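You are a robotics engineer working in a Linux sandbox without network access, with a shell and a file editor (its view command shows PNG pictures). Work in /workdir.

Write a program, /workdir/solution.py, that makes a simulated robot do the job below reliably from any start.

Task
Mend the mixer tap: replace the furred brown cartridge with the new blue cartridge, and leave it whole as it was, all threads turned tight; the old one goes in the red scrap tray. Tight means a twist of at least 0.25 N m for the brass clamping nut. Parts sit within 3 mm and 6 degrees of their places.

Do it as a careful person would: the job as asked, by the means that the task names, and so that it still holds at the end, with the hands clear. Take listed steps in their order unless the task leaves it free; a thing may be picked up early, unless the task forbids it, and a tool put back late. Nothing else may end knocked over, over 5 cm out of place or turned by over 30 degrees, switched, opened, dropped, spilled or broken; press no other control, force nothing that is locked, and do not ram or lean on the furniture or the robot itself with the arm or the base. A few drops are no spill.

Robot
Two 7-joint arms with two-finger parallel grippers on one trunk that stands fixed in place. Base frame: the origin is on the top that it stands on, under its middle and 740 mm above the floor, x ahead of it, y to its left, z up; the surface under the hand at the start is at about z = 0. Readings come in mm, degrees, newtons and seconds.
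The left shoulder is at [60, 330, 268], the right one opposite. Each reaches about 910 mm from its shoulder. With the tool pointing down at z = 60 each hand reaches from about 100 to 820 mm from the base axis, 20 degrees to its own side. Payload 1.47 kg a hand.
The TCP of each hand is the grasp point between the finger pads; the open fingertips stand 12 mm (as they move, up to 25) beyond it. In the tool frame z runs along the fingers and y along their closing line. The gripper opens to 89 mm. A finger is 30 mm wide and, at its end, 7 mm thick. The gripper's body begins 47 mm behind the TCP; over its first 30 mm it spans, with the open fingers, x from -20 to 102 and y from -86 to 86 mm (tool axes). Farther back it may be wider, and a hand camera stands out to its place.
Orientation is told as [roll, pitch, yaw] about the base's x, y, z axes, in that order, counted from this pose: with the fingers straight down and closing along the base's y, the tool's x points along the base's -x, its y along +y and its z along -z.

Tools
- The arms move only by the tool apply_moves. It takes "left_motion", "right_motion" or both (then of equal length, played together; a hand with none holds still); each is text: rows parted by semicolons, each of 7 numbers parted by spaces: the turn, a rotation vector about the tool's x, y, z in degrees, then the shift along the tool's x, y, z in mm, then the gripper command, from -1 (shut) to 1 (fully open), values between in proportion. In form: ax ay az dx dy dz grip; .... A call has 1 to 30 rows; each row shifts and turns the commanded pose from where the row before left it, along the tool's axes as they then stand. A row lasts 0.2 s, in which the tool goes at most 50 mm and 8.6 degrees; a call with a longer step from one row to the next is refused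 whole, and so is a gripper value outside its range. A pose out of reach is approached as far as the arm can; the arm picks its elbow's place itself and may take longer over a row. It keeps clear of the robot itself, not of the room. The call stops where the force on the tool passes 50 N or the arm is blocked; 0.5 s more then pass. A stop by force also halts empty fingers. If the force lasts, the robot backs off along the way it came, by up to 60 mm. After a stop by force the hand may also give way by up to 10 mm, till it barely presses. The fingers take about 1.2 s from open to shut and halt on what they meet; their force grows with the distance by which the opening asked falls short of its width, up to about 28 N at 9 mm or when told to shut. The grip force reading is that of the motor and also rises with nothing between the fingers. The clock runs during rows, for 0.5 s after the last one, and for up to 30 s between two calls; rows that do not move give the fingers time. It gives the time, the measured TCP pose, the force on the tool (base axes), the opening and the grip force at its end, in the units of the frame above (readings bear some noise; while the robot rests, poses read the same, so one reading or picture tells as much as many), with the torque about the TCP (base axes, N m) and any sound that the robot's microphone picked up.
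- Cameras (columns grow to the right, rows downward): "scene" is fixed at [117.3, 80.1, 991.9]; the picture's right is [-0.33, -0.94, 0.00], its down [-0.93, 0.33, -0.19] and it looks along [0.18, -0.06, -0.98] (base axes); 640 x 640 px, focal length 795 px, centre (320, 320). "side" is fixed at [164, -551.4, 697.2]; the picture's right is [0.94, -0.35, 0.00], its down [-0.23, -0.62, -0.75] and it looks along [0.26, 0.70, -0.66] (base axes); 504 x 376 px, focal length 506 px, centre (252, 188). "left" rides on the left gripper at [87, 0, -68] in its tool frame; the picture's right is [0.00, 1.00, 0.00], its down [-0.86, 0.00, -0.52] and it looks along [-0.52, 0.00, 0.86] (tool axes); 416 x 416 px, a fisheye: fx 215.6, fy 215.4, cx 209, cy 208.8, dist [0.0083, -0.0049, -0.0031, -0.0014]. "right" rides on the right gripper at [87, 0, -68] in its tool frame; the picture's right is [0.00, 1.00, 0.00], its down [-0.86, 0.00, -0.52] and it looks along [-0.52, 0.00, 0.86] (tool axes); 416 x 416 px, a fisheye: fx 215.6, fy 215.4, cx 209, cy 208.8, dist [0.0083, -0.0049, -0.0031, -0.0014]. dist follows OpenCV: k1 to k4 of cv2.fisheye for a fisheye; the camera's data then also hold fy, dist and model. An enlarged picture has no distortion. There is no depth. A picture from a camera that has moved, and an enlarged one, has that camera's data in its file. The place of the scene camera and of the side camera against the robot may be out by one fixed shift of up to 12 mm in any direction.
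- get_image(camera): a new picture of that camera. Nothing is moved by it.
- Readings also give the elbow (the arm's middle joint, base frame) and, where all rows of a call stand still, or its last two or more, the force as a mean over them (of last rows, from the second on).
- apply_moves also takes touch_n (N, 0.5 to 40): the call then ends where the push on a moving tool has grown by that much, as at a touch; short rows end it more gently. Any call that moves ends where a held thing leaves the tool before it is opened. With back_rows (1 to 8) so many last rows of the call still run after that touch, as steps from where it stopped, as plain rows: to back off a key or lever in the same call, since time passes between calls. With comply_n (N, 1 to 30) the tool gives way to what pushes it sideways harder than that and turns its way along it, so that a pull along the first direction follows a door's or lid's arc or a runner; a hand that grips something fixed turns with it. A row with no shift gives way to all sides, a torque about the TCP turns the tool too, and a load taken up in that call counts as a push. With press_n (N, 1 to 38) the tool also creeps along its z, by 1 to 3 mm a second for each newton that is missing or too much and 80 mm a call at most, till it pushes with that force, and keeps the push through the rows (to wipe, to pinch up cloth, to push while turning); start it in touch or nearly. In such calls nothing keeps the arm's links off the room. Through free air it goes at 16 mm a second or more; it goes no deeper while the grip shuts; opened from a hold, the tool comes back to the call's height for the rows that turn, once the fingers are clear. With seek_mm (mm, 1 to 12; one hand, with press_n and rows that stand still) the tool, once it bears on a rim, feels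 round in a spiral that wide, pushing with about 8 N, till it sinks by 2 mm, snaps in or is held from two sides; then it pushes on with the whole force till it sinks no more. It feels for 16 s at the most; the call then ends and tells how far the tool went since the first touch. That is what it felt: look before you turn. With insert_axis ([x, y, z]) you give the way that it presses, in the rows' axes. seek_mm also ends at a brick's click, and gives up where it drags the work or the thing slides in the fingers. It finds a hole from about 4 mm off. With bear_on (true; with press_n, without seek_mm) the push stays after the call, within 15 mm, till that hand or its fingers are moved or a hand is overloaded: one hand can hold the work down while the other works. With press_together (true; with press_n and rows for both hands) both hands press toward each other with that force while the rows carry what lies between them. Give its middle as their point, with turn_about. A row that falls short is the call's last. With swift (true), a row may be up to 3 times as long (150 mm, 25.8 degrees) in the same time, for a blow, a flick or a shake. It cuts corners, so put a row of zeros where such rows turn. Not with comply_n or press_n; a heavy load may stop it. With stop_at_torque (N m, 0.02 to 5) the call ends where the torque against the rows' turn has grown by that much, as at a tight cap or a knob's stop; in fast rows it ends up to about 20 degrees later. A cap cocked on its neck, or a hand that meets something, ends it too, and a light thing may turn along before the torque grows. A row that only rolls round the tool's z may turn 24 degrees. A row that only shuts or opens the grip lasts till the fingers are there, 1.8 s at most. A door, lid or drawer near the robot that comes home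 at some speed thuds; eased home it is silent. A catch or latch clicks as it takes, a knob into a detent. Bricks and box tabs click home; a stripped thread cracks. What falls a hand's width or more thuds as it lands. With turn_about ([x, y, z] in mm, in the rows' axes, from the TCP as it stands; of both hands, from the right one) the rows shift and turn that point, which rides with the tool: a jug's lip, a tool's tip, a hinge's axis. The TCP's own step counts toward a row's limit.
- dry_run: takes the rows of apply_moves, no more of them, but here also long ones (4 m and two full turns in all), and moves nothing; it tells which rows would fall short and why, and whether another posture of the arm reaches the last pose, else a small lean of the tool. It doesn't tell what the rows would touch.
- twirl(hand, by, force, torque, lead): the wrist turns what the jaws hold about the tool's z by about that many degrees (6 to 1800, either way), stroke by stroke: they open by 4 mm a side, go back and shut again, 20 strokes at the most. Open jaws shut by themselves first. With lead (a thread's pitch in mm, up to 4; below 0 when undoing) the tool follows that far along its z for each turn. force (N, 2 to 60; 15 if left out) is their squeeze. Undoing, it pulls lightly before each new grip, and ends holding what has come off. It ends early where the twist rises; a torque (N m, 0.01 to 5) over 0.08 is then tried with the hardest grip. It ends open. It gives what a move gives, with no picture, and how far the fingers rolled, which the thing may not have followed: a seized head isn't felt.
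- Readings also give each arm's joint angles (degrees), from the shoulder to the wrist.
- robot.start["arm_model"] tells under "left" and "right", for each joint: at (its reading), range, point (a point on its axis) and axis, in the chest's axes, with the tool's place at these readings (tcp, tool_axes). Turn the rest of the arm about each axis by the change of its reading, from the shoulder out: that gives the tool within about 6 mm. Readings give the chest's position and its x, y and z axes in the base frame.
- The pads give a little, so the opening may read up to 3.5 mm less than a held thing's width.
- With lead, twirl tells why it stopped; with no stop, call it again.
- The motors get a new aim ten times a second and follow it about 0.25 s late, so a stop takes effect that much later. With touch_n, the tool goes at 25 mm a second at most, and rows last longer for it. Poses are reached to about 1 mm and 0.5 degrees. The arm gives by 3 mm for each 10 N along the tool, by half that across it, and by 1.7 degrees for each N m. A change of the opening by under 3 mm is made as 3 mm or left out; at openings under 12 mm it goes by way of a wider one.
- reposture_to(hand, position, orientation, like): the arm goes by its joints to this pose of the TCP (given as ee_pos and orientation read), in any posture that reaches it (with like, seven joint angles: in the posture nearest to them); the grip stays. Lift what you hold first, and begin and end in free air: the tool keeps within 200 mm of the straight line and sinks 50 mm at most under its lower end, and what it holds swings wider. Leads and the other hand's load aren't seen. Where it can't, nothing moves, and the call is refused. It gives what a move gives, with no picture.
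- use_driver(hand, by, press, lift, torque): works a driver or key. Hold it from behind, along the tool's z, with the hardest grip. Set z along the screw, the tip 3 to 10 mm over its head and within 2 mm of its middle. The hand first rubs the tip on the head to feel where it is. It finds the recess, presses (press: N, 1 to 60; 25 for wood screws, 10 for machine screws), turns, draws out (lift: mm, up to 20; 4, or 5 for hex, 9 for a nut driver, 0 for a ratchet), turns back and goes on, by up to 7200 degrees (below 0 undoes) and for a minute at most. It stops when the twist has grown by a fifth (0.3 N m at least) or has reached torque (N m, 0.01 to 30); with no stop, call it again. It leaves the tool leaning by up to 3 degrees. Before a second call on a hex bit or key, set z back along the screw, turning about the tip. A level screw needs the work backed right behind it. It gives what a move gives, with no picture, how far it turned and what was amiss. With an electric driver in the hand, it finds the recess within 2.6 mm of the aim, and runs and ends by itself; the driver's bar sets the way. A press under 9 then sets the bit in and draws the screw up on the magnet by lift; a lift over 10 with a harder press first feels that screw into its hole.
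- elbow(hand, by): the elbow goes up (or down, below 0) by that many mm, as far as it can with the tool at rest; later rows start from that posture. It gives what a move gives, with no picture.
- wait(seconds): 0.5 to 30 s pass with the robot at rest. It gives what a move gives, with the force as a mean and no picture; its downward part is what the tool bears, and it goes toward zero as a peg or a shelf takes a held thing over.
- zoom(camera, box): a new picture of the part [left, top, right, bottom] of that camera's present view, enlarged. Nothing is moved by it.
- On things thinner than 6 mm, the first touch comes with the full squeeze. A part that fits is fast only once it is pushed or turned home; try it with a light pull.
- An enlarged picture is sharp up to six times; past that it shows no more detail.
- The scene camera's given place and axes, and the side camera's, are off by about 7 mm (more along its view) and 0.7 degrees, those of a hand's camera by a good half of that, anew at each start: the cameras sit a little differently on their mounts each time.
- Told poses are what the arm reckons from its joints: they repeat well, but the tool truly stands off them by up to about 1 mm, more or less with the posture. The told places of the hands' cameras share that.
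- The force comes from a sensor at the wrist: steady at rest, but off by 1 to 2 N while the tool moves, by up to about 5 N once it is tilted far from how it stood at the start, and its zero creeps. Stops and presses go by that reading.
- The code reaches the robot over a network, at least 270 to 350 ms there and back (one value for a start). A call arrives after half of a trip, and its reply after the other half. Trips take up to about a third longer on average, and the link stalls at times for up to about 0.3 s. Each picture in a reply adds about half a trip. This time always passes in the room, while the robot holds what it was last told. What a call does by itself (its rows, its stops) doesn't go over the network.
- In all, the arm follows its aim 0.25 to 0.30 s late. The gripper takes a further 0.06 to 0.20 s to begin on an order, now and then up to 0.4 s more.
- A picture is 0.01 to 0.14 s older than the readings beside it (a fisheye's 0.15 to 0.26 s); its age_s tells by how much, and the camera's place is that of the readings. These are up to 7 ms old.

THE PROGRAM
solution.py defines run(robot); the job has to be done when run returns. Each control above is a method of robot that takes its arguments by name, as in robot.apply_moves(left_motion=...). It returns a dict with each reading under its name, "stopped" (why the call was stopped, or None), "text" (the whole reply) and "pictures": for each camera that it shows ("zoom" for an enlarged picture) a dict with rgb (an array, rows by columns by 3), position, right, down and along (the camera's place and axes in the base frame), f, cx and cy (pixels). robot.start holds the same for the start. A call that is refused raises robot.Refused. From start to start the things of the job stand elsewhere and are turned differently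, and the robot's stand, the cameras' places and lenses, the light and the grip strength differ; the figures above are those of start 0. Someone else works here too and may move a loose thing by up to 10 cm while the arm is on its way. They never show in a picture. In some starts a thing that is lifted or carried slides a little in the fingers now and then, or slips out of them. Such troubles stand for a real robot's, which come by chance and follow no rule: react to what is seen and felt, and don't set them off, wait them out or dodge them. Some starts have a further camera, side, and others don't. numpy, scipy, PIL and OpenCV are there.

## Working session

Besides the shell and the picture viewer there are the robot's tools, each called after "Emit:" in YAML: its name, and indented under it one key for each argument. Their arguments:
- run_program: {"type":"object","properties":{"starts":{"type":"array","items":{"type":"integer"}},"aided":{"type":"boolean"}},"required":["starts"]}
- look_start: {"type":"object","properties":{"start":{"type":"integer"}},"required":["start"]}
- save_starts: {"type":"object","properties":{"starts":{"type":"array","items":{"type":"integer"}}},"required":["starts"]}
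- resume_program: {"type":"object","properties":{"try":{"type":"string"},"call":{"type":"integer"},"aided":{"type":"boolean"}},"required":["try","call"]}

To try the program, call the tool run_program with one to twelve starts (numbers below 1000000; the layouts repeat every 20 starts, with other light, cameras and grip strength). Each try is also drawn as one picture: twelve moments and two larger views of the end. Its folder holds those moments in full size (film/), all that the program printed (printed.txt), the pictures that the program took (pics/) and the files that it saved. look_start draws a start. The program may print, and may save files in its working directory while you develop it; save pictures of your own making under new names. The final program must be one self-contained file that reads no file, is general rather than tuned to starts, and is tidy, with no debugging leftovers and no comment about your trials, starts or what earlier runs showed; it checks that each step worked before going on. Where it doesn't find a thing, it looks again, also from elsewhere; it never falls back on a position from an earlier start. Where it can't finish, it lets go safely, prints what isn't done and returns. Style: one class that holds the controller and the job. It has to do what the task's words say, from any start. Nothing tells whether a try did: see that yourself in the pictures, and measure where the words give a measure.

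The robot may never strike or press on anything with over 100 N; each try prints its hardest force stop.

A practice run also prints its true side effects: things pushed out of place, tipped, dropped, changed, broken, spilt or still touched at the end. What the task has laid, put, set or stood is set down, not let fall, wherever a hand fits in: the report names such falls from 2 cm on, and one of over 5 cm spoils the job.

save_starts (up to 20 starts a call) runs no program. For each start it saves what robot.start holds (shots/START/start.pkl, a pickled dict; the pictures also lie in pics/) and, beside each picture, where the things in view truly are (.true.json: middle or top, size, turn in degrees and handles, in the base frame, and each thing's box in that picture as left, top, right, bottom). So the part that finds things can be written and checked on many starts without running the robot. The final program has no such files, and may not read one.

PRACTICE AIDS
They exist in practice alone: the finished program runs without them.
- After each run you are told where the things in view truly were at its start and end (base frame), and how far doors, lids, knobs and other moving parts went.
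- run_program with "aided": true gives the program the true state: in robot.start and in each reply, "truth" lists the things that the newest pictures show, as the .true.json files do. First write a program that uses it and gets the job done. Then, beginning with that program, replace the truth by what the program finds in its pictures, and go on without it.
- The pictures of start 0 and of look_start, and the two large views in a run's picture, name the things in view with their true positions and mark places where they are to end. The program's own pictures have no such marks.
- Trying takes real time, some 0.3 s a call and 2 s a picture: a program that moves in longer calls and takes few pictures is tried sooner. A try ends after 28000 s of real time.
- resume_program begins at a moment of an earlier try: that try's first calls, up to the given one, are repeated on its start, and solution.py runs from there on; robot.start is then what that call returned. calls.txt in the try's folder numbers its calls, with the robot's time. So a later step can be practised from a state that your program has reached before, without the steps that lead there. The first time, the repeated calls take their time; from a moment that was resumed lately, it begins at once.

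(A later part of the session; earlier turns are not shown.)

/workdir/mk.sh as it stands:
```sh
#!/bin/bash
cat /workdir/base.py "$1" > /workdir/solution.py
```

```bash
cd /workdir; sed -n 1,420p src/b_class.py
```

```text
# ---------------------------------------------------------------- the job

OPEN = 89
TOOL = np.diag([-1.0, 1.0, -1.0, 1.0])
SHOULDER = np.array([60.0, 330.0])
RIGHT_REST = np.array([250.0, -420.0, 420.0])
READY, POSTURE = [360, 260, 420], [65, -42, -30, 115, -20, 100, -140]
LOOKOUTS = np.array([(370, 110, 340, 0, 0, 0), (300, -60, 340, 0, 0, 90), (320, 380, 340, 0, 0, 90)], float)
LOOSE_TOP = 92
TIGHT = 0.45


class TapMender:
    """Controls the robot and does the job.

    A LookupError means that a try failed and is to be made anew; a RuntimeError that the job can't go on."""

    def __init__(self, robot):
        self.robot = robot
        self.rng = np.random.default_rng(0)
        self.reading = robot.start
        self.seen = np.array([*self.reading['left_ee_pos'], *self.reading['left_orientation']])
        self.aim = self.seen.copy()
        self.gap = OPEN
        self.lens = None
        self.mend = np.eye(4)
        self.lookouts = []
        self.bare = self.ground = np.zeros(GRID.shape[:2], np.float32)
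        self.board = None
        self.tap = None
        self.tray = None
        self.stack = dict.fromkeys(('old', *COVERS), 0)
        self.places = {}
        self.held = None
        self.grasp = None
        self.fallen = set()
        self.nut_yaw = 0.0

    # ------------------------------------------------------------ moving

    @staticmethod
    def rows(start, end, count):
        frames = [frame(stance) for stance in np.linspace(start, end, count + 1)]
        steps = [TOOL @ inv(a) @ b @ TOOL for a, b in zip(frames, frames[1:])]
        return [[*Rotation.from_matrix(step[:3, :3]).as_rotvec(degrees=True), *step[:3, 3]] for step in steps]

    @staticmethod
    def motion(rows, gap):
        return '; '.join(' '.join(f'{value:.4f}' for value in (*row, 2 * gap / OPEN - 1)) for row in rows)

    def play(self, rows, end, **options):
        """Runs rows that lead to a stance and follows where the arm's aim then is; gives why they stopped."""
        reply = self.reading = self.robot.apply_moves(left_motion=self.motion(rows, self.gap), **options)
        self.seen = np.array([*reply['left_ee_pos'], *reply['left_orientation']])
        middle = (self.aim[5] + end[5]) / 2
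        self.seen[5] = middle + (self.seen[5] - middle + 180) % 360 - 180
        error = self.seen - end
        gain = np.where(np.abs(error) > (1.2, 1.2, 1.2, 0.8, 0.8, 0.8), 1.0, (0.35, 0.35, 0.35, 0.2, 0.2, 0.2))
        if norm(reply['left_force']) > 4 and not reply['stopped']:
            gain[:3] = 0
        if reply['stopped'] or 'press_n' in options:
            gain[0 if 'comply_n' in options else 2:3] = 1
        self.aim = end + gain * error
        if self.held:
            self.check_held()
        return reply['stopped']

    def check_held(self):
        """Raises a LookupError if the held part is gone from the fingers."""
        if 'left the tool' in (self.reading['stopped'] or ''):
            self.reading = {**self.robot.wait(seconds=1.5), 'stopped': self.reading['stopped']}
        if self.reading['left_finger_gap'] < 3:
            name = self.let_loose()
            self.fallen.add(name)
            self.move(raised(self.aim, 30), step=15)
            raise LookupError(f'the {PARTS[name].title} slipped out of the fingers')

    def move(self, to, step=40.0, **options):
        """Goes straight to a stance in rows of some length; gives why it was stopped."""
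        while True:
            span = to - self.aim
            count = int(max(norm(span[:3]) / step, np.abs(span[3:]).sum() / 8.3)) + 1
            now = min(count, 30)
            end = self.aim + span * now / count
            stopped = self.play(self.rows(self.aim, end, now), end, **options)
            if stopped and 'left the tool' in stopped:
                continue
            if stopped or now == count:
                return stopped

    def spin(self, by, rise=0.0, step=15.0, **options):
        """Turns the hand about its own axis, counter-clockwise seen from above."""
        count = min(int(np.ceil(abs(by) / step)), 30)
        rows = [[0, 0, -by / count, 0, 0, -rise / count]] * count
        return self.play(rows, self.aim + [0, 0, rise, 0, 0, by], **options)

    def jaws(self, gap):
        self.gap = gap
        self.play([[0] * 6], self.aim)

    def press(self, force):
        """Pushes along the hand's axis; tells whether something was heard to snap home."""
        self.play([[0] * 6] * 8, self.aim, press_n=force)
        return 'snap' in self.reading['text']

    def load(self):
        """The force on the hand and the torque about its TCP."""
        return np.array([self.reading['left_force'], self.reading['left_ft_torque']])

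    def swept(self, stance, gap=None):
        """Points of the hand, and of what it holds, at a stance."""
        points = hand_points(int(self.reading['left_finger_gap']) if gap is None else gap)
        if self.held:
            points = np.concatenate([points, place(self.grasp, PARTS[self.held].shape.points[::9])])
        return place(frame(stance), points)

    def route(self, to):
        """Stances that lead up, over everything on the way and down to a stance; the hand goes far only upright."""
        way = [self.aim, to]
        far = not is_near(self.aim, raised(to, self.aim[2] - to[2]), 40, 20)
        if far and max(tilt_of(frame(stance)) for stance in way) > 26:
            way[1:1] = [stance * [1, 1, 1, 0, 0, 1] for stance in way]
        relief = np.maximum(self.relief(), 75)
        height = 20 + max(stance[2] - headroom(self.swept(stance), relief)
                          for a, b in zip(way, way[1:]) for stance in np.linspace(a, b, 30))
        stances = [self.aim, *(raised(stance, max(height - stance[2], 0)) for stance in way), to]
        return [b for a, b in zip(stances, stances[1:]) if np.abs(b - a).max() > 0.5]

    def reaches(self, to, *further):
        """Whether the arm can follow the route to a stance and go on from there, without turning its wrist over."""
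        if to[5] > 305 or frame(to)[:2, 2] @ unit(SHOULDER - to[:2]) > 0.35:
            return False
        stances = [self.aim, *self.route(to), *further]
        rows = [row for a, b in zip(stances, stances[1:])
                for row in self.rows(a, b, 2 + int(np.abs(b - a)[3:].max() / 30))]
        return not rows or 'fall short' not in self.robot.dry_run(left_motion=self.motion(rows, self.gap))['text']

    def travel(self, to, gap=None):
        """Follows the route to a stance: gently when loaded, and by touch down among the loose things.

        An empty hand takes on a new opening on the way."""
        depth = max(LOOSE_TOP - self.swept(to, gap)[:, 2].min(), 0)
        for stance in self.route(raised(to, depth)):
            upward = norm(stance[:2] - self.aim[:2]) < 5 and stance[2] > self.aim[2]
            if gap is not None and not upward:
                self.gap = gap
            if self.move(stance, step=(14 if upward else 25) if self.held else 40):
                raise LookupError('the hand met something on its way')
            if not is_near(self.seen, stance, 10, 5):
                raise LookupError('the arm fell short')
        if gap is not None and abs(self.reading['left_finger_gap'] - gap) > 4:
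            self.jaws(gap)
        if depth and self.move(to, step=5, touch_n=5):
            raise LookupError('the hand met something on its way down')

    def clear_right_arm(self):
        right = frame([*self.reading['right_ee_pos'], *self.reading['right_orientation']]) @ TOOL
        way = place(inv(right), RIGHT_REST)
        count = int(norm(way) / 45) + 1
        self.reading = self.robot.apply_moves(right_motion=self.motion([[0, 0, 0, *way / count]] * count, OPEN))
        if self.reading['stopped']:
            raise LookupError('the right arm was stopped on its way')

    def get_ready(self):
        """Brings the arm high over the top, in a posture with room for its wrist."""
        self.move(raised(self.aim, max(READY[2] - self.aim[2], 0)))
        with suppress(self.robot.Refused):
            self.reading = self.robot.reposture_to(hand='left', position=READY, orientation=[0, 0, 0], like=POSTURE)
            self.seen = stance_of(frame([*self.reading['left_ee_pos'], *self.reading['left_orientation']]))
            self.aim = self.seen.copy()

    # ------------------------------------------------------------ what is where

    def things(self, without=None):
        """The (shape, placement) of the tap, the tray and the loose parts, as far as they are known."""
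        things = [(PARTS[name].shape, at) for name, at in self.places.items() if name != without]
        if self.tap is not None:
            things.append((tap_shape(tuple(self.stack.items())), self.tap))
        if self.tray is not None:
            things.append((TRAY, self.tray))
        return things

    def relief(self, without=None, ground=None):
        """The height of whatever stands on each map cell."""
        layers = [heights(shape, at) for shape, at in self.things(without)]
        return np.max([self.ground if ground is None else ground, *layers], 0)

    def stack_top(self):
        return tap_shape(tuple(self.stack.items())).hull[:, 2].max()

    def over_tap(self, at):
        x, y, z = place(inv(self.tap), at[:3, 3])
        return np.hypot(x, y) < 35 and z > 60

    def let_loose(self):
        """Notes that the held part now lies about where the hand has it."""
        name, self.held = self.held, None
        self.places[name] = frame(self.seen) @ self.grasp
        return name

    def free_spots(self):
        """Places on the board with the most room round them."""
        taken = (self.relief() > BOARD_TOP + 1) | ~self.board | (norm(GRID - SHOULDER, axis=2) < 255)
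        room = np.minimum(distance_transform_edt(~taken) * CELL, 65)
        return peaks(room - 0.04 * norm(GRID - self.tap[:2, 3], axis=2), 45, 15, 16)

    # ------------------------------------------------------------ looking

    def look(self):
        picture = self.robot.get_image(camera='left')['pictures']['left']
        self.lens = make_view(picture)
        self.lens.mount = inv(frame(self.seen)) @ self.lens.at
        return make_view(picture, self.mend)

    def look_closely(self, point, radius):
        """An enlarged view of what lies round a point."""
        self.lens.at = frame(self.seen) @ self.lens.mount @ self.mend
        half = np.clip(self.lens.focal[0] * np.arctan(radius / norm(point - self.lens.at[:3, 3])), 35, 130)
        centre = np.clip(project(self.lens, point), half + 1, self.lens.size - half - 1)
        box = [int(value) for value in (*(centre - half), *(centre + half))]
        return make_view(self.robot.zoom(camera='left', box=box)['pictures']['zoom'], self.mend)

    def stand_over(self, spot, name=None, yaw=None, aside=0, apart=False):
        """Brings the hand over a spot so that its camera has a free sight of it.

        With aside the hand stands that far beyond the spot; with apart it looks from another side than now."""
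        relief, sight = self.relief(), self.relief(without=name)
        wish = np.clip(self.aim[5] if yaw is None else yaw, 15, 285)
        options = []
        for turn in range(15, 300, 15):
            for beyond in (aside, 85 - aside):
                stance = np.array([*place(pose(spot, yaw=turn), [beyond, 0, 0])[:2], spot[2] + 100, 0, 0, turn])
                stance = raised(stance, max(20 - headroom(self.swept(stance), np.maximum(relief, 75)), 0))
                eye = (frame(stance) @ self.lens.mount)[:3, 3]
                blocked = headroom(np.linspace(spot, eye, 40)[5:], sight) < 0
                same_side = apart and abs((turn - self.aim[5] + 180) % 360 - 180) < 70
                cost = stance[2] + 0.1 * abs(turn - wish) + 200 * blocked + 400 * same_side + 25 * (beyond != aside)
                options.append((cost, stance))
        for _, stance in sorted(options, key=lambda option: option[0])[:24]:
            if self.reaches(stance):
                self.travel(stance, None if self.held else OPEN)
                return True
        return False

    def spot_tap(self):
        """Finds the tap roughly, from the first lookout that shows it."""
        shape = tap_shape(tuple(self.stack.items()))
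        for stance in LOOKOUTS:
            self.travel(stance)
            view = self.look()
            guesses = [pose([*stance[:2], 0], yaw=yaw) for yaw in range(0, 360, 12)]
            guesses = sweep(shape, guesses, view, lattice((200, 260, 0), 7), 7)[:4]
            worth, at = best_fits(shape, guesses, [view], leeway((5, 5, 8), (0, 0, 4)))[0]
            if worth > 0.35:
                self.tap = pose([*at[:2, 3], 0], yaw=yaw_of(at))
                return
        raise RuntimeError('the tap was not found')

    def tap_stance(self, turn=0.0, height=225.0):
        """The stance over the tap; at no turn the camera is on the side of the spout."""
        return stance_of(self.tap @ pose([0, 0, height], yaw=180 + turn))

    def sight(self, shape, foot, radius):
        """Where the camera is told to be, and where it sees the top of a piece of the tap, in its own axes."""
        guess, others = self.tap @ pose([0, 0, foot]), self.things()
        view = self.look_closely(place(guess, shape.middle), radius)
        guess = sweep(shape, [guess], view, lattice((22, 22, 0), 1.2), 1.2, others)[0]
        at = fit(shape, guess, [view], leeway((2, 2, 3), (0, 0, 1)), others)[1]
        return view.at @ inv(self.mend), place(inv(view.at) @ at, [0, 0, shape.hull[:, 2].max()])

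    def calibrate(self):
        """Finds how the camera truly sits on the hand, from views of the tap's cap and plate from five sides."""
        targets = [(PARTS['cap'].shape, PARTS['cap'].seat, 36), (PLATE, 0, 100)]
        tops = np.array([(0, 0, foot + shape.hull[:, 2].max()) for shape, foot, _ in targets])
        for _ in range(3):
            sights = []
            for x, z, *turns in ((0, 225, 0, 0, 0), (0, 225, 0, 0, 100), (0, 225, 0, 0, 200),
                                 (0, 235, 0, -20, 200), (40, 260, 15, 0, 100)):
                self.travel(np.array([self.tap[0, 3] + x, self.tap[1, 3], z, *turns]))
                sights += [(k, *self.sight(*target)) for k, target in enumerate(targets)]

            def misses(x):
                mend, feet = frame(x[:6]), x[6:].reshape(2, 3)
                errors = np.array([place(inv(told @ mend), feet[k] + tops[k]) - seen for k, told, seen in sights])
                rays = unit(np.array([seen for *_, seen in sights]))
                errors -= 0.7 * rays * np.sum(errors * rays, 1, keepdims=True)
                return np.r_[errors.ravel() / 0.2, x[:3] / 6, x[3:6] / 0.6, x[8] / 0.5, (feet[1] - feet[0]) / 0.4]

            guess = np.r_[np.zeros(6), self.tap[:3, 3], self.tap[:3, 3]]
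            result = least_squares(misses, guess, loss='cauchy', f_scale=3)
            self.mend, self.tap = frame(result.x[:6]), pose(result.x[6:9], yaw=yaw_of(self.tap))
            if np.sum(np.abs(result.fun[:3 * len(sights)]) > 5) < 4:
                return
        raise RuntimeError('the hand camera could not be calibrated')

    def survey(self):
        """Maps the board and what stands about it, and keeps the views for telling later what has changed."""
        self.lookouts = []
        for stance in LOOKOUTS:
            self.travel(stance)
            self.lookouts.append((stance, self.look()))
        maps = []
        for _, view in self.lookouts:
            pixels, shows = level_pixels(view, BOARD_TOP / 2)
            rough = norm(view.tone - cv2.GaussianBlur(view.tone, (0, 0), 3), axis=2)
            maps.append((sample(view.tint, pixels), sample(rough, pixels) < 0.06, shows))

        def plain(near):
            """The cells that some view shows smooth and in the usual colour of the given ones."""
            return np.any([shows & smooth & (norm(tint - np.median(tint[near & shows], 0), axis=2) < 0.04)
                           for tint, smooth, shows in maps if np.any(near & shows)], 0)

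        at, sides = largest_box(plain(within(self.tap, (190, 400)) & ~within(self.tap, (220, 180))))
        self.board = within(at, sides + 6)
        table = plain(within(at, sides + 160) & ~within(at, sides + 30)) | within(at, sides + 16)
        self.bare = BOARD_TOP * self.board.astype(np.float32)
        for centre, radius in (((0, 0), 62), (SHOULDER, 75), (SHOULDER * [1, -1], 75)):
            self.bare[norm(GRID - centre, axis=2) < radius] = 110
        self.ground = self.bare
        self.tray = next(filter(lambda at: at is not None, (self.tray_in(view) for _, view in self.lookouts)), None)
        if self.tray is not None:
            table |= within(self.tray, TRAY.size[:2] + 50)
        shown = np.any([shows for *_, shows in maps], 0)
        clutter = cv2.morphologyEx((shown & ~table).astype(np.uint8), cv2.MORPH_OPEN, np.ones((21, 21)))
        clutter = (cv2.morphologyEx(clutter, cv2.MORPH_CLOSE, np.ones((21, 61))) > 0) & ~self.board
        heaps = np.minimum(1.5 * CELL * distance_transform_edt(clutter), 90)
        # Beyond the board's far edge room is left for a pale sheet that leans back and hardly shows against the top.
        beyond = (GRID - at[:2, 3]) @ at[:2, 1] * np.sign(at[0, 1]) - sides[1] / 2
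        self.ground = np.max([self.bare, heaps, np.minimum(1.5 * (beyond - 15), 280)], 0).astype(np.float32)

    def tray_in(self, view):
        """The tray's placement, if a wide view shows the whole of it."""
        pixels, shows = level_pixels(view, BOARD_TOP + 25)
        red, blue = np.moveaxis(sample(view.tint, pixels) - RED, 2, 0)
        at, sides = largest_box(shows & (red > -0.4) & (np.abs(blue) < 0.25))
        if np.abs(sides - TRAY.size[:2]).max() > 20:
            return None
        return pose([0, 0, min(self.bare[within(at, sides - 20)].max(), BOARD_TOP)]) @ at

    def find_tray(self):
        """Measures the tray from straight above it."""
        lookouts = list(LOOKOUTS)
        for _ in range(8):
            last = self.tray
            if last is None or not self.stand_over(last[:3, 3] + [0, 0, 50], aside=85):
                if not lookouts:
                    break
                self.travel(lookouts.pop(0))
            self.tray = self.tray_in(self.look())
            if last is not None and self.tray is not None and norm(self.tray[:2, 3] - last[:2, 3]) < 25:
                return
        if self.tray is None:
            raise LookupError('the tray was not found')

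    def measure_tap(self):
        """Measures the tap from where the hand is over it; gives the view."""
        shape = tap_shape(tuple(self.stack.items()))
        others = [(PARTS[name].shape, at) for name, at in self.places.items() if self.over_tap(at)]
        if self.held:
            others.append((PARTS[self.held].shape, frame(self.seen) @ self.grasp))
        view = self.look_closely(place(self.tap, [0, 0, 0.6 * self.stack_top() + 25]), 62)
        for reach, turns in ((8, [0]), (40, range(-24, 25, 6))):
            guesses = [self.tap @ pose(yaw=turn) for turn in turns]
            guesses = sweep(shape, guesses, view, lattice((reach, reach, 0), reach / 16), reach / 16)[:3]
            freedom = leeway((1.5, 1.5, 0), (0, 0, 1 + reach / 20))
            worth, at = best_fits(shape, [self.tap, *guesses], [view], freedom, others)[0]
            if worth > 0.35:
                break
        if worth < 0.25:
            self.spot_tap()
            raise LookupError('the tap was not where it had been')
        self.tap = at
        return view

    def find_on_tap(self, name):
        """The placement of a part that sits somewhere on the tap's stem, or None."""
        part = PARTS[name]
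        self.travel(self.tap_stance(), OPEN)
        views = [self.measure_tap()]
        others = [(tap_shape(tuple(self.stack.items())), self.tap)]
        turns = np.arange(0, part.period, 15)
        swivel = 5 * (len(turns) > 1)
        seats = [self.tap @ pose([0, 0, part.seat], yaw=turn) for turn in turns]
        seats = seats[:1] + sweep(part.shape, seats, views[0], np.zeros((1, 3)), 2, others)[:4]
        worth, at = best_fits(part.shape, seats, views, leeway((0.6, 0.6, 2), (0.5, 0.5, swivel)), others)[0]
        if worth > 0.85 * part.clarity:
            return at
        span = (self.stack_top() - part.seat) / 2
        halfway = self.tap @ pose([0, 0, part.seat + span])
        tilts = [np.eye(4)] + [pose(yaw=side) @ pose(pitch=13) @ pose(yaw=-side) for side in range(0, 360, 60)]
        guesses = [halfway @ tilt @ pose(yaw=turn) for tilt in tilts for turn in turns]
        guesses = sweep(part.shape, guesses, views[0], lattice((6, 6, span + 4), 2), 2)[:6]
        self.travel(self.tap_stance(90))
        views.append(self.look_closely(place(halfway, [0, 0, part.shape.middle[2]]), 62))
        worth, at = best_fits(part.shape, [at, *guesses], views, leeway((2, 2, 3), (4, 4, swivel)), others)[0]
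        return at if worth > 0.6 * part.clarity and has_tint(part, at, views[0]) else None

    def examine(self, name, spot, yaw=180.0):
        """Looks for a part near a spot, from two sides; gives how well it shows and its placement, or None."""
        part, shape = PARTS[name], PARTS[name].shape
        relief = self.relief(name, self.bare)
        others = [(other, at) for other, at in self.things(without=name) if norm(at[:2, 3] - spot) < 150]
        around = relief[cells(spot + lattice((20, 20, 0), 10)[:, :2])]
        levels, counts = np.unique(np.minimum(np.round(around / 2) * 2, 40), return_counts=True)
        floors = levels[np.argsort(-counts)[:2]]
        centre = np.array([*spot, floors[0] + shape.size.min() / 2])
        if not self.stand_over(centre, name, stance_of(pose(yaw=yaw + 180))[5]):
            return 0.0, None
        for _ in range(3):
            views = [self.look_closely(centre, norm(shape.size) / 2 + 35)]
            guesses = lying_fits(part, centre[:2], yaw, floors, views[0], others)[:8]
            if not guesses:
                return 0.0, None
            aimed, centre = centre, place(guesses[0], shape.middle)
            if norm(centre[:2] - aimed[:2]) < 20:
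                break
        if self.stand_over(centre, name, apart=True):
            views.append(self.look_closely(centre, norm(shape.size) / 2 + 15))
```

```bash
cd /workdir; sed -n 420,820p src/b_class.py
```

```text
            views.append(self.look_closely(centre, norm(shape.size) / 2 + 15))
            depths = np.outer(np.arange(-18, 30, 1.5), unit(views[0].at[:3, 3] - centre))
            guesses += sweep(shape, guesses, views[1], depths, 1.5)[:4]

        def credit(found):
            worth, at = found
            return worth + 0.04 * (tilt_of(at) < 10) - np.clip(0.03 * (abs(hover(shape, at, relief)) - 3), 0, 0.15)

        at = max(best_fits(shape, guesses, views, leeway((2, 2, 3), (5, 5, 5)), others), key=credit)[1]
        found = fit(shape, at, views, leeway((1, 1, 1), (3, 3, 3)), others)
        return credit(found), settled(shape, found[1], relief)

    def leads(self, name, near, view, before, anywhere):
        """Spots in reach that have a part's colour, have changed since the survey and, unless anywhere, are free."""
        score = np.exp(-norm(view.tint - PARTS[name].tint, axis=2) ** 2 / 0.3 ** 2)
        if name != 'new':
            tone, beside = view.tone - np.median(view.tone - before.tone, (0, 1)), np.ones((3, 3))
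            change = np.maximum(tone - cv2.dilate(before.tone, beside), cv2.erode(before.tone, beside) - tone).max(2)
            score = np.clip(change / 0.25 - 0.3, 0, 1) * (score + 0.2)
        known = [(PARTS['dome'].shape, self.tap @ pose([0, 0, z])) for z in (82, 135)]
        known.append((PARTS['lever'].shape, self.tap @ pose([0, 0, PARTS['lever'].seat])))
        known += [(PARTS[other].shape, at) for other, at in self.places.items() if other != name and not anywhere]
        pixels, shows = level_pixels(view, BOARD_TOP + 12)
        shows &= (self.ground < 100) & (norm(GRID - SHOULDER, axis=2) < 690)
        score = sample((score * (1 - covered_by(view, known))).astype(np.float32), pixels) * shows
        return peaks(cv2.GaussianBlur(score, (0, 0), 4) / (1 + norm(GRID - near, axis=2) / 400), 45, 0.05, 4)

    def search(self, name, near, best):
        """Looks for a part from every lookout, to better the best find so far, first near a spot."""
        good, tried = 0.75 * PARTS[name].clarity, []
        for anywhere in (False, True):
            for stance, before in sorted(self.lookouts, key=lambda lookout: norm(lookout[0][:2] - near)):
                self.travel(stance, OPEN)
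                for spot in self.leads(name, near, self.look(), before, anywhere):
                    if all(norm(spot - other) > 20 for other in tried):
                        tried.append(spot)
                        with suppress(LookupError):
                            best = max(best, self.examine(name, spot), key=lambda found: found[0])
                        if best[0] > good:
                            return best[1]
            at = self.find_on_tap(name) if not anywhere and name not in self.stack else None
            if at is not None:
                return at
        if best[0] < 0.6 * good:
            raise LookupError(f'the {PARTS[name].title} was not found')
        return best[1]

    def find(self, name):
        """Where a loose part is now: it is looked for where it was last, then everywhere."""
        part, last = PARTS[name], self.places.get(name)
        near = self.tap[:2, 3] if last is None else place(last, part.shape.middle)[:2]
        worth, at = 0.0, None
        if last is not None and self.over_tap(last):
            at = self.find_on_tap(name)
            worth = float(at is not None)
        elif last is not None:
            worth, at = self.examine(name, near, yaw_of(last))
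        moved = at is None or norm(place(at, part.shape.middle)[:2] - near) > 15
        sure = worth > (0.75 if moved else 0.65) * part.clarity
        self.places[name] = at if sure else self.search(name, near, (worth, at))
        return self.places[name]

    def measure_grasp(self):
        """Measures how the held part sits in the fingers."""
        part, hand = PARTS[self.held], frame(self.seen)
        shape, expected = NEAR_LEVER if self.held == 'lever' else part.shape, hand @ self.grasp
        view = self.look_closely(place(expected, shape.middle), shape.size.max() / 2 + 13)
        others = [(pads(round(self.reading['left_finger_gap'])), hand)]
        keyed = part.period == 360
        guesses = [nudge(expected, hand[:3, 3] - 10 * hand[:3, 2], np.r_[0, 0, 0, swing * hand[:3, 1]]) @ pose(yaw=turn)
                   for swing in range(-40, 41, 8) for turn in (range(-24, 25, 8) if keyed else [0])]
        guesses = sweep(shape, guesses, view, lattice((9, 0, 18), 1.5) @ hand[:3, :3].T, 1.5, others)[:3]
        freedom = np.vstack([leeway((1.5, 0.4, 3), (0.5, 3, 0), hand), leeway((0, 0, 0), (0, 0, 6 * keyed), expected)])
        worth, at = best_fits(shape, [expected, *guesses], [view], freedom, others)[0]
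        worth, at = fit(shape, at, [view], 0.4 * freedom, others)
        if worth > 0.55 * part.clarity:
            self.grasp = inv(hand) @ at
        return worth > 0.55 * part.clarity

    # ------------------------------------------------------------ handling

    def choose_grip(self, name, at):
        """A grip that is free and in reach, as (part in hand, width, whether it is the plain one)."""
        part = PARTS[name]
        turns = sorted(np.arange(-180, 180, 60 if name == 'nut' else 15), key=abs)
        if name == 'lever':
            turns = [turn for turn in turns if abs(np.sin(np.radians(turn))) < 0.55]
        plain = [(plain_grip(part, turn), part.width) for turn in turns] if tilt_of(at) < 25 else []
        for ground in (self.ground, self.bare):
            free, crowded = self.relief(name, ground), self.relief(ground=ground)
            for is_plain in (True, False):
                asked = []
                for grasp, width in plain if is_plain else other_grips(part, at, self.rng):
                    stance, before = stance_of(at @ inv(grasp)), stance_of(at @ inv(grasp) @ pose([0, 0, 35]))
                    if (len(asked) > 40 or any(np.abs(stance - other)[3:].max() < 12 for other in asked)
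                            or headroom(self.swept(stance, opening(width)), free) < 0.8
                            or headroom(self.swept(before, opening(width)), crowded) < 0.8):
                        continue
                    asked.append(stance)
                    if self.reaches(before, stance):
                        return grasp, width, is_plain
        raise LookupError(f'the hand can\'t get at the {part.title}')

    def pick_up(self, name):
        """Finds a part, grips it and frees it; tells whether it is held in the plain grip."""
        at = self.find(name)
        grasp, width, is_plain = self.choose_grip(name, at)
        stance, before = stance_of(at @ inv(grasp)), stance_of(at @ inv(grasp) @ pose([0, 0, 35]))
        self.travel(before, opening(width))
        self.move(stance, step=5, touch_n=5)
        if norm(self.aim[:3] - stance[:3]) < 4:
            self.jaws(0)
        if self.gap or abs(self.reading['left_finger_gap'] - width) > 4.5:
            self.jaws(opening(width))
            self.move(before, step=15)
            raise LookupError(f'the fingers missed the {PARTS[name].title}')
        self.held, self.grasp = name, grasp
        del self.places[name]
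        if name == 'nut' and self.over_tap(at):
            self.unscrew(PARTS['nut'].seat + THREAD - place(inv(self.tap), at[:3, 3])[2])
        elif self.move(raised(self.aim, 22), step=2) or self.reading['left_force'][2] < -12:
            self.move(stance, step=2)
            self.let_go()
            raise LookupError(f'the {PARTS[name].title} would not come up')
        return is_plain

    def let_go(self):
        """Opens the fingers and draws them back off the part."""
        self.let_loose()
        self.jaws(min(opening(self.reading['left_finger_gap']), OPEN))
        self.move(stance_of(frame(self.aim) @ pose([0, 0, 35])), step=12)

    def landing(self, spots):
        """A free and reachable stance that has the held part just on the floor at one of the spots."""
        part, width = PARTS[self.held], self.reading['left_finger_gap']
        lean = best_lean(part, self.grasp, width)[1]
        relief, asked = self.relief(), 0
        for spot in spots:
            floor = relief[cells(spot)]
            for yaw in sorted([self.aim[5], *range(15, 300, 15)], key=lambda yaw: abs(yaw - self.aim[5])):
                stance = np.array([0, 0, 0, *lean, yaw])
                stance[:2] = spot - place(frame(stance) @ self.grasp, part.shape.middle)[:2]
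                stance[2] = floor - self.swept(stance, opening(width))[:, 2].min()
                points = self.swept(stance, opening(width))
                if headroom(points, np.where(relief > floor + 1, relief + 8, 0)) < -0.5 or asked > 60:
                    continue
                asked += 1
                if self.reaches(raised(stance, 20), stance):
                    return spot, stance
        raise LookupError(f'there is no room to set the {part.title} down')

    def set_down(self, spots):
        """Sets the held part down by touch at one of the spots, as near to upright as the grip allows."""
        spot, stance = self.landing(spots)
        self.travel(raised(stance, 95))
        doubt = 45
        if self.measure_grasp():
            with suppress(LookupError):
                (spot, stance), doubt = self.landing([spot, *spots]), 14
        self.travel(raised(stance, 95))
        if not self.move(raised(stance, doubt + 6), step=5, touch_n=5):
            self.move(raised(stance, -15), step=3, touch_n=3)
        if self.aim[2] > stance[2] + doubt:
            self.ground[norm(GRID - spot, axis=2) < 15] = self.aim[2] - stance[2] + BOARD_TOP
            raise LookupError(f'something lies where the {PARTS[self.held].title} was to go')
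        self.let_go()

    def fetch(self, name):
        """Gets a part into the plain grip, moving it and standing it up first if need be."""
        for _ in range(7):
            if self.pick_up(name):
                return
            self.set_down(self.free_spots())
            self.get_ready()
        raise LookupError(f'the {PARTS[name].title} could not be stood up')

    def regrip(self, by):
        """Lets go of the nut, turns the hand by a whole number of its flats and takes it again."""
        name, self.held = self.held, None
        to = np.array([*self.tap[:2, 3], self.seen[2], 0, 0, self.aim[5] + by])
        self.jaws(62)
        self.spin(by, step=20)
        self.move(to)
        rest = self.twist()
        self.held = name
        self.jaws(0)
        return rest

    def twist(self, count=1):
        """The torque about the upright."""
        readings = [self.reading] + [self.robot.wait(seconds=0.5) for _ in range(count - 1)]
        return float(np.median([reading['left_ft_torque'][2] for reading in readings]))

    def unscrew(self, depth):
        """Turns the gripped nut out of some depth of thread, and on until a light pull takes it up."""
        left = 360 * depth / PITCH + 120 if depth > 1 else 0
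        if depth > THREAD - 1:
            self.spin(12, step=3)
        for _ in range(9):
            if left <= 0:
                if not self.move(raised(self.aim, 5), step=0.7, touch_n=7):
                    return
                left = 240
            if self.aim[5] > 180:
                self.regrip(-60 * int((self.aim[5] + 15) / 60))
            by = min(max(left, 30), 305 - self.aim[5])
            left = 0 if self.spin(by, rise=by * PITCH / 360, stop_at_torque=0.3) else left - by
        self.let_go()
        raise LookupError('the nut would not come off')

    def screw_tight(self):
        """Runs the nut down its thread and pulls it tight."""
        rest, turned = 0.0, 0.0
        for _ in range(10):
            if self.aim[5] < 60:
                rest = self.regrip(60 * int((310 - self.aim[5]) / 60))
            start = self.aim[5]
            near_seat = turned + start > 360 * THREAD / PITCH - 90
            stopped = self.spin(10 - start, step=10 if near_seat else 13, press_n=4, stop_at_torque=0.35)
            twists = [0.0]
            for step in range(16 if stopped else 0):
                twists.append(self.twist(5) - rest)
                if np.mean(twists[-2:]) > TIGHT:
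                    return
                if step > 5 and max(twists[-2:]) < 0.15:
                    break
                self.spin(-1.5)
            turned += start - self.aim[5]
        self.let_go()
        raise LookupError('the nut did not come tight')

    def seat_stance(self, name, height):
        """The stance that holds the part on the tap's axis, turned as it belongs, with its foot at a height."""
        part = PARTS[name]
        yaw, wish = (self.nut_yaw + 17, 280) if name == 'nut' else (0, self.tap_stance()[5])
        stances = [stance_of(self.tap @ pose([0, 0, height], yaw=yaw + turn) @ inv(self.grasp))
                   for turn in np.arange(0, 360, part.period)]
        return min(stances, key=lambda stance: abs(stance[5] - wish))

    def feel_in(self, name, seated):
        """Lowers the held part by touch toward its seat, edging off any rim; tells whether it has gone on."""
        for _ in range(7):
            unloaded = self.load()
            self.move(np.array([*self.aim[:2], seated[2] - 4, *seated[3:]]), step=3, touch_n=4)
            rim = self.aim[2]
            if rim < seated[2] + PARTS[name].entry:
                return True
            self.play([[0] * 6] * 5, self.aim, press_n=7, comply_n=2)
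            if self.aim[2] > rim - 2.5:
                # A cover bears on the side that it has to go to, a cartridge on the other.
                force, torque = self.load() - unloaded
                x, y, _ = 1000 * torque - np.cross(frame(self.seen)[:3, :3] @ self.grasp[:3, 3], force)
                hop = (0.7 if name in COVERS else -0.7) * unit(np.array([-y, x]))
                self.move(self.aim + [*hop, 3, 0, 0, 0], step=3)
        return False

    def enter(self, name):
        """Lines the held part up over the tap and lowers it on; where that fails it measures anew."""
        part, top = PARTS[name], self.stack_top()
        for _ in range(3):
            self.travel(self.seat_stance(name, top + 40))
            measured = self.measure_grasp()
            offset = place(self.grasp, [0, 0, part.tips]) - [0, 0, -fingertip(part.width)]
            if not measured or tilt_of(self.grasp) > 15 or norm(offset) > 9:
                raise LookupError(f'the {part.title} sits badly in the fingers')
            self.measure_tap()
            for height in (top + 14, top + 5):
                self.move(self.seat_stance(name, height), step=12)
            if self.feel_in(name, self.seat_stance(name, part.seat)):
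                return
        raise LookupError(f'the {part.title} would not go on')

    def poke(self, name):
        """Pushes a snap fit home with the fingertips on its top."""
        part = PARTS[name]
        on_top = self.tap_stance(height=part.seat + part.shape.size[2] + fingertip(part.poke))
        self.travel(raised(on_top, 12), part.poke)
        self.move(raised(on_top, -12), step=3, touch_n=4)
        self.press(32)
        self.move(raised(on_top, 35), step=12)

    def misfit(self, name):
        """How far a part just let go of stands above its seat; without end if it is askew or not there."""
        part, at = PARTS[name], self.find_on_tap(name)
        if at is None:
            return np.inf
        self.places[name] = at
        at = inv(self.tap) @ at
        askew = tilt_of(at) > 4.5 or norm(at[:2, 3]) > 2.5 or (part.period == 360 and abs(yaw_of(at)) > 3.5)
        return np.inf if askew else at[2, 3] - part.seat

    # ------------------------------------------------------------ steps

    def prepare(self):
        """Makes room for the left arm and learns the scene."""
        self.clear_right_arm()
        self.get_ready()
        self.spot_tap()
        self.calibrate()
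        self.survey()

    def take_off(self, name):
        """Takes a cover off the tap and parks it on the board."""
        self.unseat(name)
        self.fetch(name)
        self.set_down(self.free_spots())

    def unseat(self, name):
        if name in self.stack:
            self.places[name] = self.tap @ pose([0, 0, PARTS[name].seat], yaw=self.stack.pop(name))
            if name == 'nut':
                self.nut_yaw = yaw_of(inv(self.tap) @ self.find('nut'))

    def scrap(self, name):
        """Sees to it that the old cartridge ends up in the tray."""
        if name in self.stack or name in self.fallen or not self.in_tray(name):
            self.fallen.discard(name)
            self.unseat(name)
            self.fetch(name)
            self.find_tray()
            self.set_down([place(self.tray, [x, 0, 0])[:2] for x in (0, 15, -15)])
            if not self.in_tray(name):
                raise LookupError(f'the {PARTS[name].title} is not in the tray')

    def in_tray(self, name):
        self.find_tray()
        x, y, z = place(inv(self.tray) @ self.find(name), PARTS[name].shape.middle)
        return abs(x) < 42 and abs(y) < 32 and z < 55

    def put_on(self, name):
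        """Fits a part to the tap and checks that it is home."""
        part = PARTS[name]
        self.fetch(name)
        self.enter(name)
        if name == 'nut':
            self.screw_tight()
        snapped = name != 'nut' and self.press(part.press)
        self.let_go()
        high = self.misfit(name)
        if part.poke is not None and high < part.entry and (not snapped or high > 1.5):
            self.poke(name)
            high = self.misfit(name)
        if high > 2.0:
            raise LookupError(f'the {part.title} is not home')
        self.stack[name] = round(yaw_of(inv(self.tap) @ self.places.pop(name))) % 60 if name == 'nut' else 0

    def empty_hand(self):
        """Puts down whatever is still held, on the board if it can; a part that is on the tap is left there."""
        if self.held:
            part, at = PARTS[self.held], frame(self.seen) @ self.grasp
            if self.over_tap(at) and at[2, 3] < part.seat + part.entry:
                self.let_go()
        if self.held:
            try:
                self.set_down(self.free_spots())
            except (LookupError, self.robot.Refused):
                if self.held:
                    self.move(raised(self.aim, -250), step=5, touch_n=3)
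                    self.let_go()

    def persist(self, step, *names):
        """Repeats a step until it has worked."""
        for again in range(8):
            try:
                self.empty_hand()
                if again:
                    self.get_ready()
                return step(*names)
            except (LookupError, self.robot.Refused) as trouble:
                print(f'Trying again: {trouble}.')
        raise RuntimeError('it went wrong too often')

    def run(self):
        steps = ([('find the tap', self.prepare), ('find the new cartridge', self.find, 'new')]
                 + [(f'take off the {PARTS[name].title}', self.take_off, name) for name in COVERS]
                 + [('put the old cartridge in the tray', self.scrap, 'old')]
                 + [(f'fit the {PARTS[name].title}', self.put_on, name) for name in ('new', *COVERS[::-1])]
                 + [('check the tray', self.scrap, 'old')])
        try:
            while steps:
                self.persist(*steps[0][1:])
                steps.pop(0)
            print('The tap is mended and the old cartridge is in the tray.')
        except Exception as trouble:
            print(f'Stopped: {trouble}. Not done: {"; ".join(words for words, *_ in steps)}.')
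        try:
            self.empty_hand()
            self.move(raised(self.aim, max(300 - self.aim[2], 0)))
        except (LookupError, self.robot.Refused) as trouble:
            print(f'The hand could not be drawn clear: {trouble}.')


def run(robot):
    TapMender(robot).run()
```

```bash
cd /workdir; cat src/dev_wrap.py src/mk.sh src/dd.py src/ed.py; cat /tmp/c6.py; ls runs/028_start103; ls runs/028_start103/pics | wc -l; ls runs/028_start103/film
```

```text
# ================= development wrapper =================
import pickle, time, traceback
np.set_printoptions(suppress=True, precision=1, linewidth=250)
KEY = dict(cap='lever cap', lever='tap lever', ring='ring', dome='dome', nut='nut', old='brown', new='blue', tray='tray', body='tap body')


class Spy:
    def __init__(self, robot):
        self.r = robot; self.start = robot.start; self.Refused = robot.Refused
        self.truth = {}; self.n = 0; self.shots = []; self.owner = None; self.tags = []; self.out = open('log.txt', 'w'); self.calls = []
        self.take(robot.start)

    def take(self, r):
        for t in r.get('truth', []):
            if 'centre' in t:
                for n, key in KEY.items():
                    if key in t['name']: self.truth[n] = dict(t, n=self.n)

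    def say(self, *a):
        print('%4d' % self.n, '  ' * len(self.tags), *a, file=self.out, flush=True)

    def __getattr__(self, name):
        def call(**k):
            self.n += 1
            r = getattr(self.r, name)(**k); self.take(r); o = self.owner
            self.calls.append((self.n, name, k, {a: v for a, v in r.items() if a not in ('pictures', 'truth')}, list(self.tags)))
            for cam, p in (r.get('pictures') or {}).items():
                f = '%04d_%s.jpg' % (self.n, '_'.join(self.tags[-2:]))
                f = f[:-4] + '.png'; cv2.imwrite(f, p['rgb'][..., ::-1])
                self.shots.append(dict(file=f, n=self.n, tags=list(self.tags), cam={a: v for a, v in p.items() if a != 'rgb'}, seen=o.seen.copy(), gap=o.reading['left_finger_gap'],
                                       truth=dict(self.truth), held=o.held, grasp=o.grasp, mend=o.mend, tap=o.tap, stack=dict(o.stack), places=dict(o.places), tray=o.tray))
            if name == 'apply_moves':
                heard = [x for x in r['text'].split('\n') if x.startswith('heard') or 'out of reach' in x]
                opts = {a: v for a, v in k.items() if 'motion' not in a}
                if heard or r['stopped'] or opts:
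                    self.say('.', opts, r['left_ee_pos'], r['left_orientation'], 'F', r['left_force'], 'Tz', r['left_ft_torque'][2], 'gap', r['left_finger_gap'], (r['stopped'] or '').split('): ')[-1][:40], heard or '')
            return r
        return call


def true_error(spy, name, at):
    t = spy.truth.get(name)
    if t is None: return ''
    c = place(at, PARTS[name].shape.middle); p = PARTS[name]
    yaw = (yaw_of(at) - (t['yaw'] - 90) + p.period / 2) % p.period - p.period / 2 if p.period > 15 and t['tilt'] < 30 else 0
    return 'at %s tilt %.0f | ERR %s yaw %.0f truetilt %s age %d' % (c, tilt_of(at), c - t['centre'], yaw, t['tilt'], spy.n - t['n'])


def traced(name, after=None):
    def method(self, *a, **k):
        spy = self.robot; label = a[0] if a and isinstance(a[0], str) else (self.held or '')
        spy.tags.append(name + (('-' + label) if label else '')); t = time.process_time()
        if after is None: spy.say(name, label, 't', self.reading['t'])
        try:
            r = getattr(TapMender, name)(self, *a, **k)
            if after: spy.say(name, label, after(self, r, *a), '(%.1fs)' % (time.process_time() - t))
            return r
        except Exception as e:
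            spy.say('!!', name, label, repr(e)); raise
        finally:
            spy.tags.pop()
    return method


_fit = fit
WORTH = [0]
def fit(*a, **k):
    r = _fit(*a, **k); WORTH[0] = r[0]; return r
_best = best_fits
def best_fits(*a, **k):
    r = _best(*a, **k); WORTH[0] = r[0][0]; return r


def tap_error(s):
    t = s.robot.truth.get('body')
    if t is None: return ''
    return '%s yaw %.1f | true %s %s' % (s.tap[:3, 3], yaw_of(s.tap), t['centre'], t['yaw'])


class Dev(TapMender):
    for _n in ('take_off', 'scrap', 'put_on', 'set_down', 'search', 'enter', 'get_ready', 'poke', 'unscrew', 'screw_tight'): locals()[_n] = traced(_n)
    spot_tap = traced('spot_tap', lambda s, r: 'w %.2f %s' % (WORTH[0], tap_error(s)))
    calibrate = traced('calibrate', lambda s, r: '%s %s' % (s.mend[:3, 3], tap_error(s)))
    survey = traced('survey', lambda s, r: (np.savez_compressed('maps.npz', ground=s.ground, board=s.board), 'tray', None if s.tray is None else s.tray[:3, 3], s.robot.truth.get('tray', {}).get('centre'))[1:])
    find_tray = traced('find_tray', lambda s, r: (s.tray[:3, 3], round(yaw_of(s.tray)), s.robot.truth.get('tray', {}).get('centre'), s.robot.truth.get('tray', {}).get('yaw')))
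    measure_tap = traced('measure_tap', lambda s, r: 'w %.2f %s' % (WORTH[0], tap_error(s)))
    find_on_tap = traced('find_on_tap', lambda s, r, n: 'w %.2f ' % WORTH[0] + ('NONE' if r is None else 'rel %s ' % (inv(s.tap) @ r)[:3, 3] + true_error(s.robot, n, r)))
    examine = traced('examine', lambda s, r, n, spot, *a: 'spot %s w %.2f ' % (spot, r[0]) + ('NONE true %s %s' % (s.robot.truth.get(n, {}).get('centre'), s.robot.truth.get(n, {}).get('tilt')) if r[1] is None else true_error(s.robot, n, r[1])))
    measure_grasp = traced('measure_grasp', lambda s, r: '%s w %.2f rel %s tilt %.1f yaw %.0f ' % (r, WORTH[0], s.grasp[:3, 3], tilt_of(s.grasp), yaw_of(s.grasp)) + true_error(s.robot, s.held, frame(s.seen) @ s.grasp))
    choose_grip = traced('choose_grip', lambda s, r, n, at: 'plain %s width %s stance %s' % (r[2], r[1], stance_of(at @ inv(r[0]))) + ('' if r[2] else ' lean %s' % (best_lean(PARTS[n], r[0], r[1]),)))
    landing = traced('landing', lambda s, r, *a: r[1])
    misfit = traced('misfit', lambda s, r, n: '%.1f true %s' % (r, s.robot.truth.get(n, {}).get('foot_top_z')))
    twist = traced('twist', lambda s, r, *a: '%.2f yaw %.1f' % (r, s.seen[5]))


def run(robot):
    spy = Spy(robot); job = spy.owner = Dev(spy)
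    try:
        MAIN(job)
    except Exception:
        spy.say(traceback.format_exc()); print(traceback.format_exc()[-600:])
    finally:
        spy.say('END t', job.reading['t'], 'cpu', round(time.process_time()))
        pickle.dump((spy.calls, spy.shots), open('log.pkl', 'wb'))


def MAIN(job):
    job.run()
#!/bin/sh
cd /workdir/src; cat a_geometry.py b_class.py > core.py
if [ "$1" = final ]; then cp core.py ../solution.py; else cat core.py dev_wrap.py $1 > ../solution.py; fi
python -c "import ast;ast.parse(open('/workdir/solution.py').read())"
import sys,pickle,glob,time; sys.path.insert(0,'/workdir')
from tools_mont import mont
from core import *
np.set_printoptions(suppress=True,precision=1,linewidth=220)
_c={}
def load(d):
    if d not in _c: _c[d]=pickle.load(open(d+'/log.pkl','rb'))
    return _c[d]
def shots(d,tag=''): return [s for s in load(d)[1] if s['tags'] and s['tags'][-1].startswith(tag)]
def shot(d,n): return [s for s in load(d)[1] if s['n']==n][0]
def view(d,s):
    p=dict(s['cam']); p['rgb']=cv2.imread(d+'/'+s['file'])[...,::-1].copy(); v=make_view(p,s['mend']); v.bgr=p['rgb'][...,::-1].copy(); return v
def draw(v,items,scale=1,others=()):
    im=cv2.resize(v.bgr,None,fx=scale,fy=scale,interpolation=cv2.INTER_CUBIC)
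    for sh,at in items:
        P,S=outline(sh,at,v,others)
        for u in project(v,P): cv2.circle(im,tuple(int(round(q*16)) for q in (u+0.5)*scale-0.5),12,(255,0,255),-1,cv2.LINE_AA,4)
    return im
def runs(p): return sorted(glob.glob('/workdir/runs/'+p))
def sub(path, *pairs):
    s=open(path).read()
    for a,b in zip(pairs[::2],pairs[1::2]):
        assert s.count(a)==1,(s.count(a),a)
        s=s.replace(a,b)
    open(path,'w').write(s)
import sys; sys.path.insert(0,'/workdir/src')
from dd import *
calls,sh=load('/workdir/runs/'+sys.argv[1])
for n,name,k,r,tags in calls:
    if int(sys.argv[2])<=n<=int(sys.argv[3]) and 'left_force' in r: print(n,name[:5],tags[-1:],r['left_ee_pos'],r['left_orientation'],'F',r['left_force'],'T',r['left_ft_torque'],r['left_finger_gap'],r['left_finger_force'],(r['stopped'] or '')[-30:],[x for x in r['text'].split('\n') if x.startswith('heard')])
calls.txt
film
film.png
pics
printed.txt
solution.py
370
00_0s.png
01_69s.png
02_157s.png
03_306s.png
04_589s.png
05_814s.png
06_1003s.png
07_1372s.png
08_1881s.png
09_2311s.png
10_2698s.png
11_3149s.png
```

View /workdir/runs/028_start103/film.png

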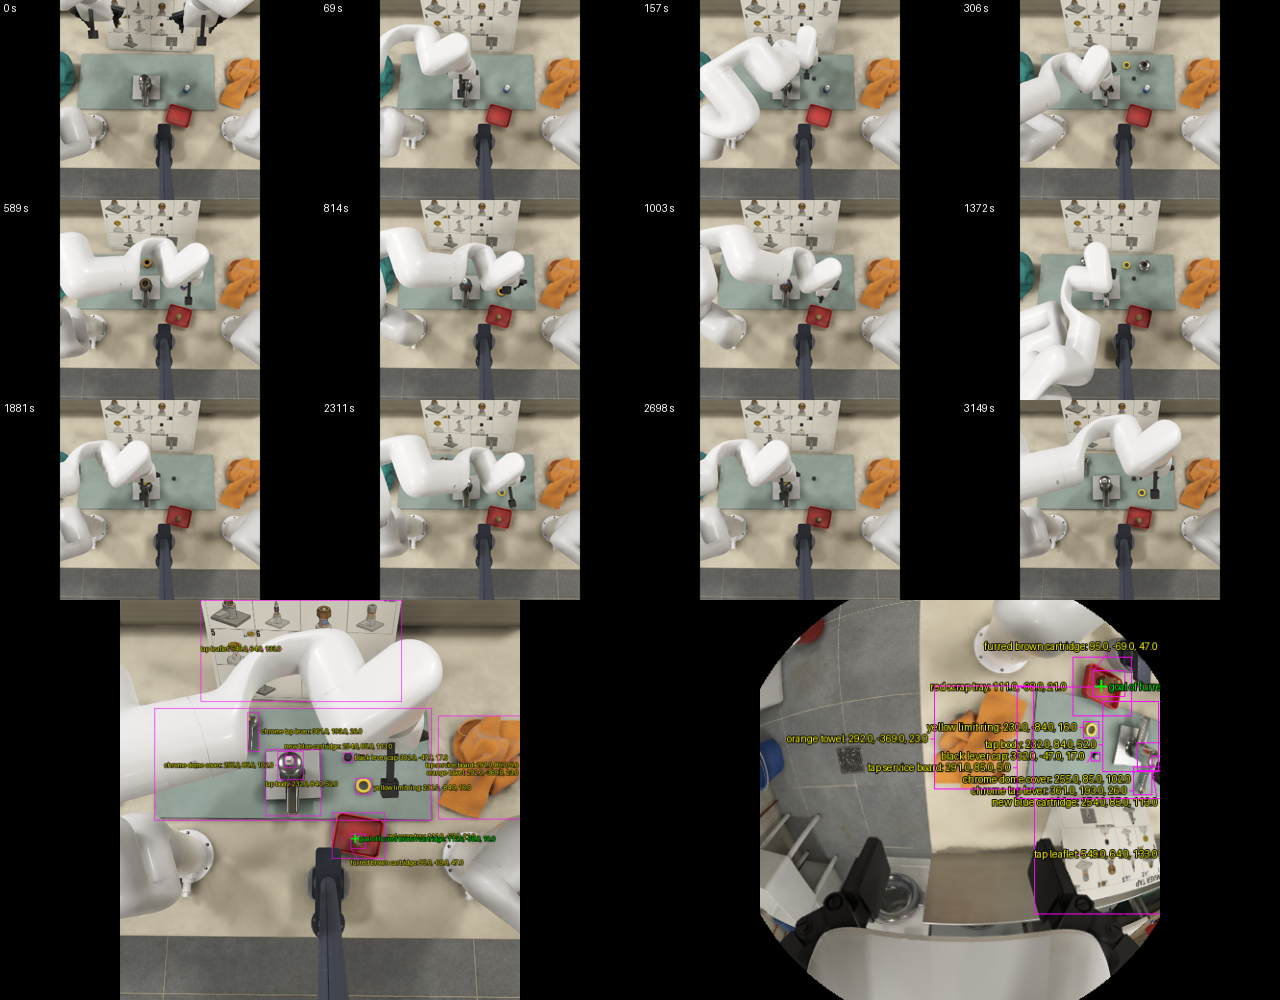

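```bash
cd /workdir/src; ./mk.sh; wc -l ../solution.py; sed -n 1,12p ../runs/028_start103/calls.txt | cut -c1-200
```

```text
1498 ../solution.py
1 2.5 s apply_moves
2 3.9 s apply_moves
3 5.2 s reposture_to
4 7.1 s apply_moves
5 7.4 s get_image
6 11.9 s apply_moves
7 12.2 s zoom
8 12.7 s zoom
9 16.4 s apply_moves
10 16.7 s zoom
11 17.2 s zoom
12 20.9 s apply_moves
```

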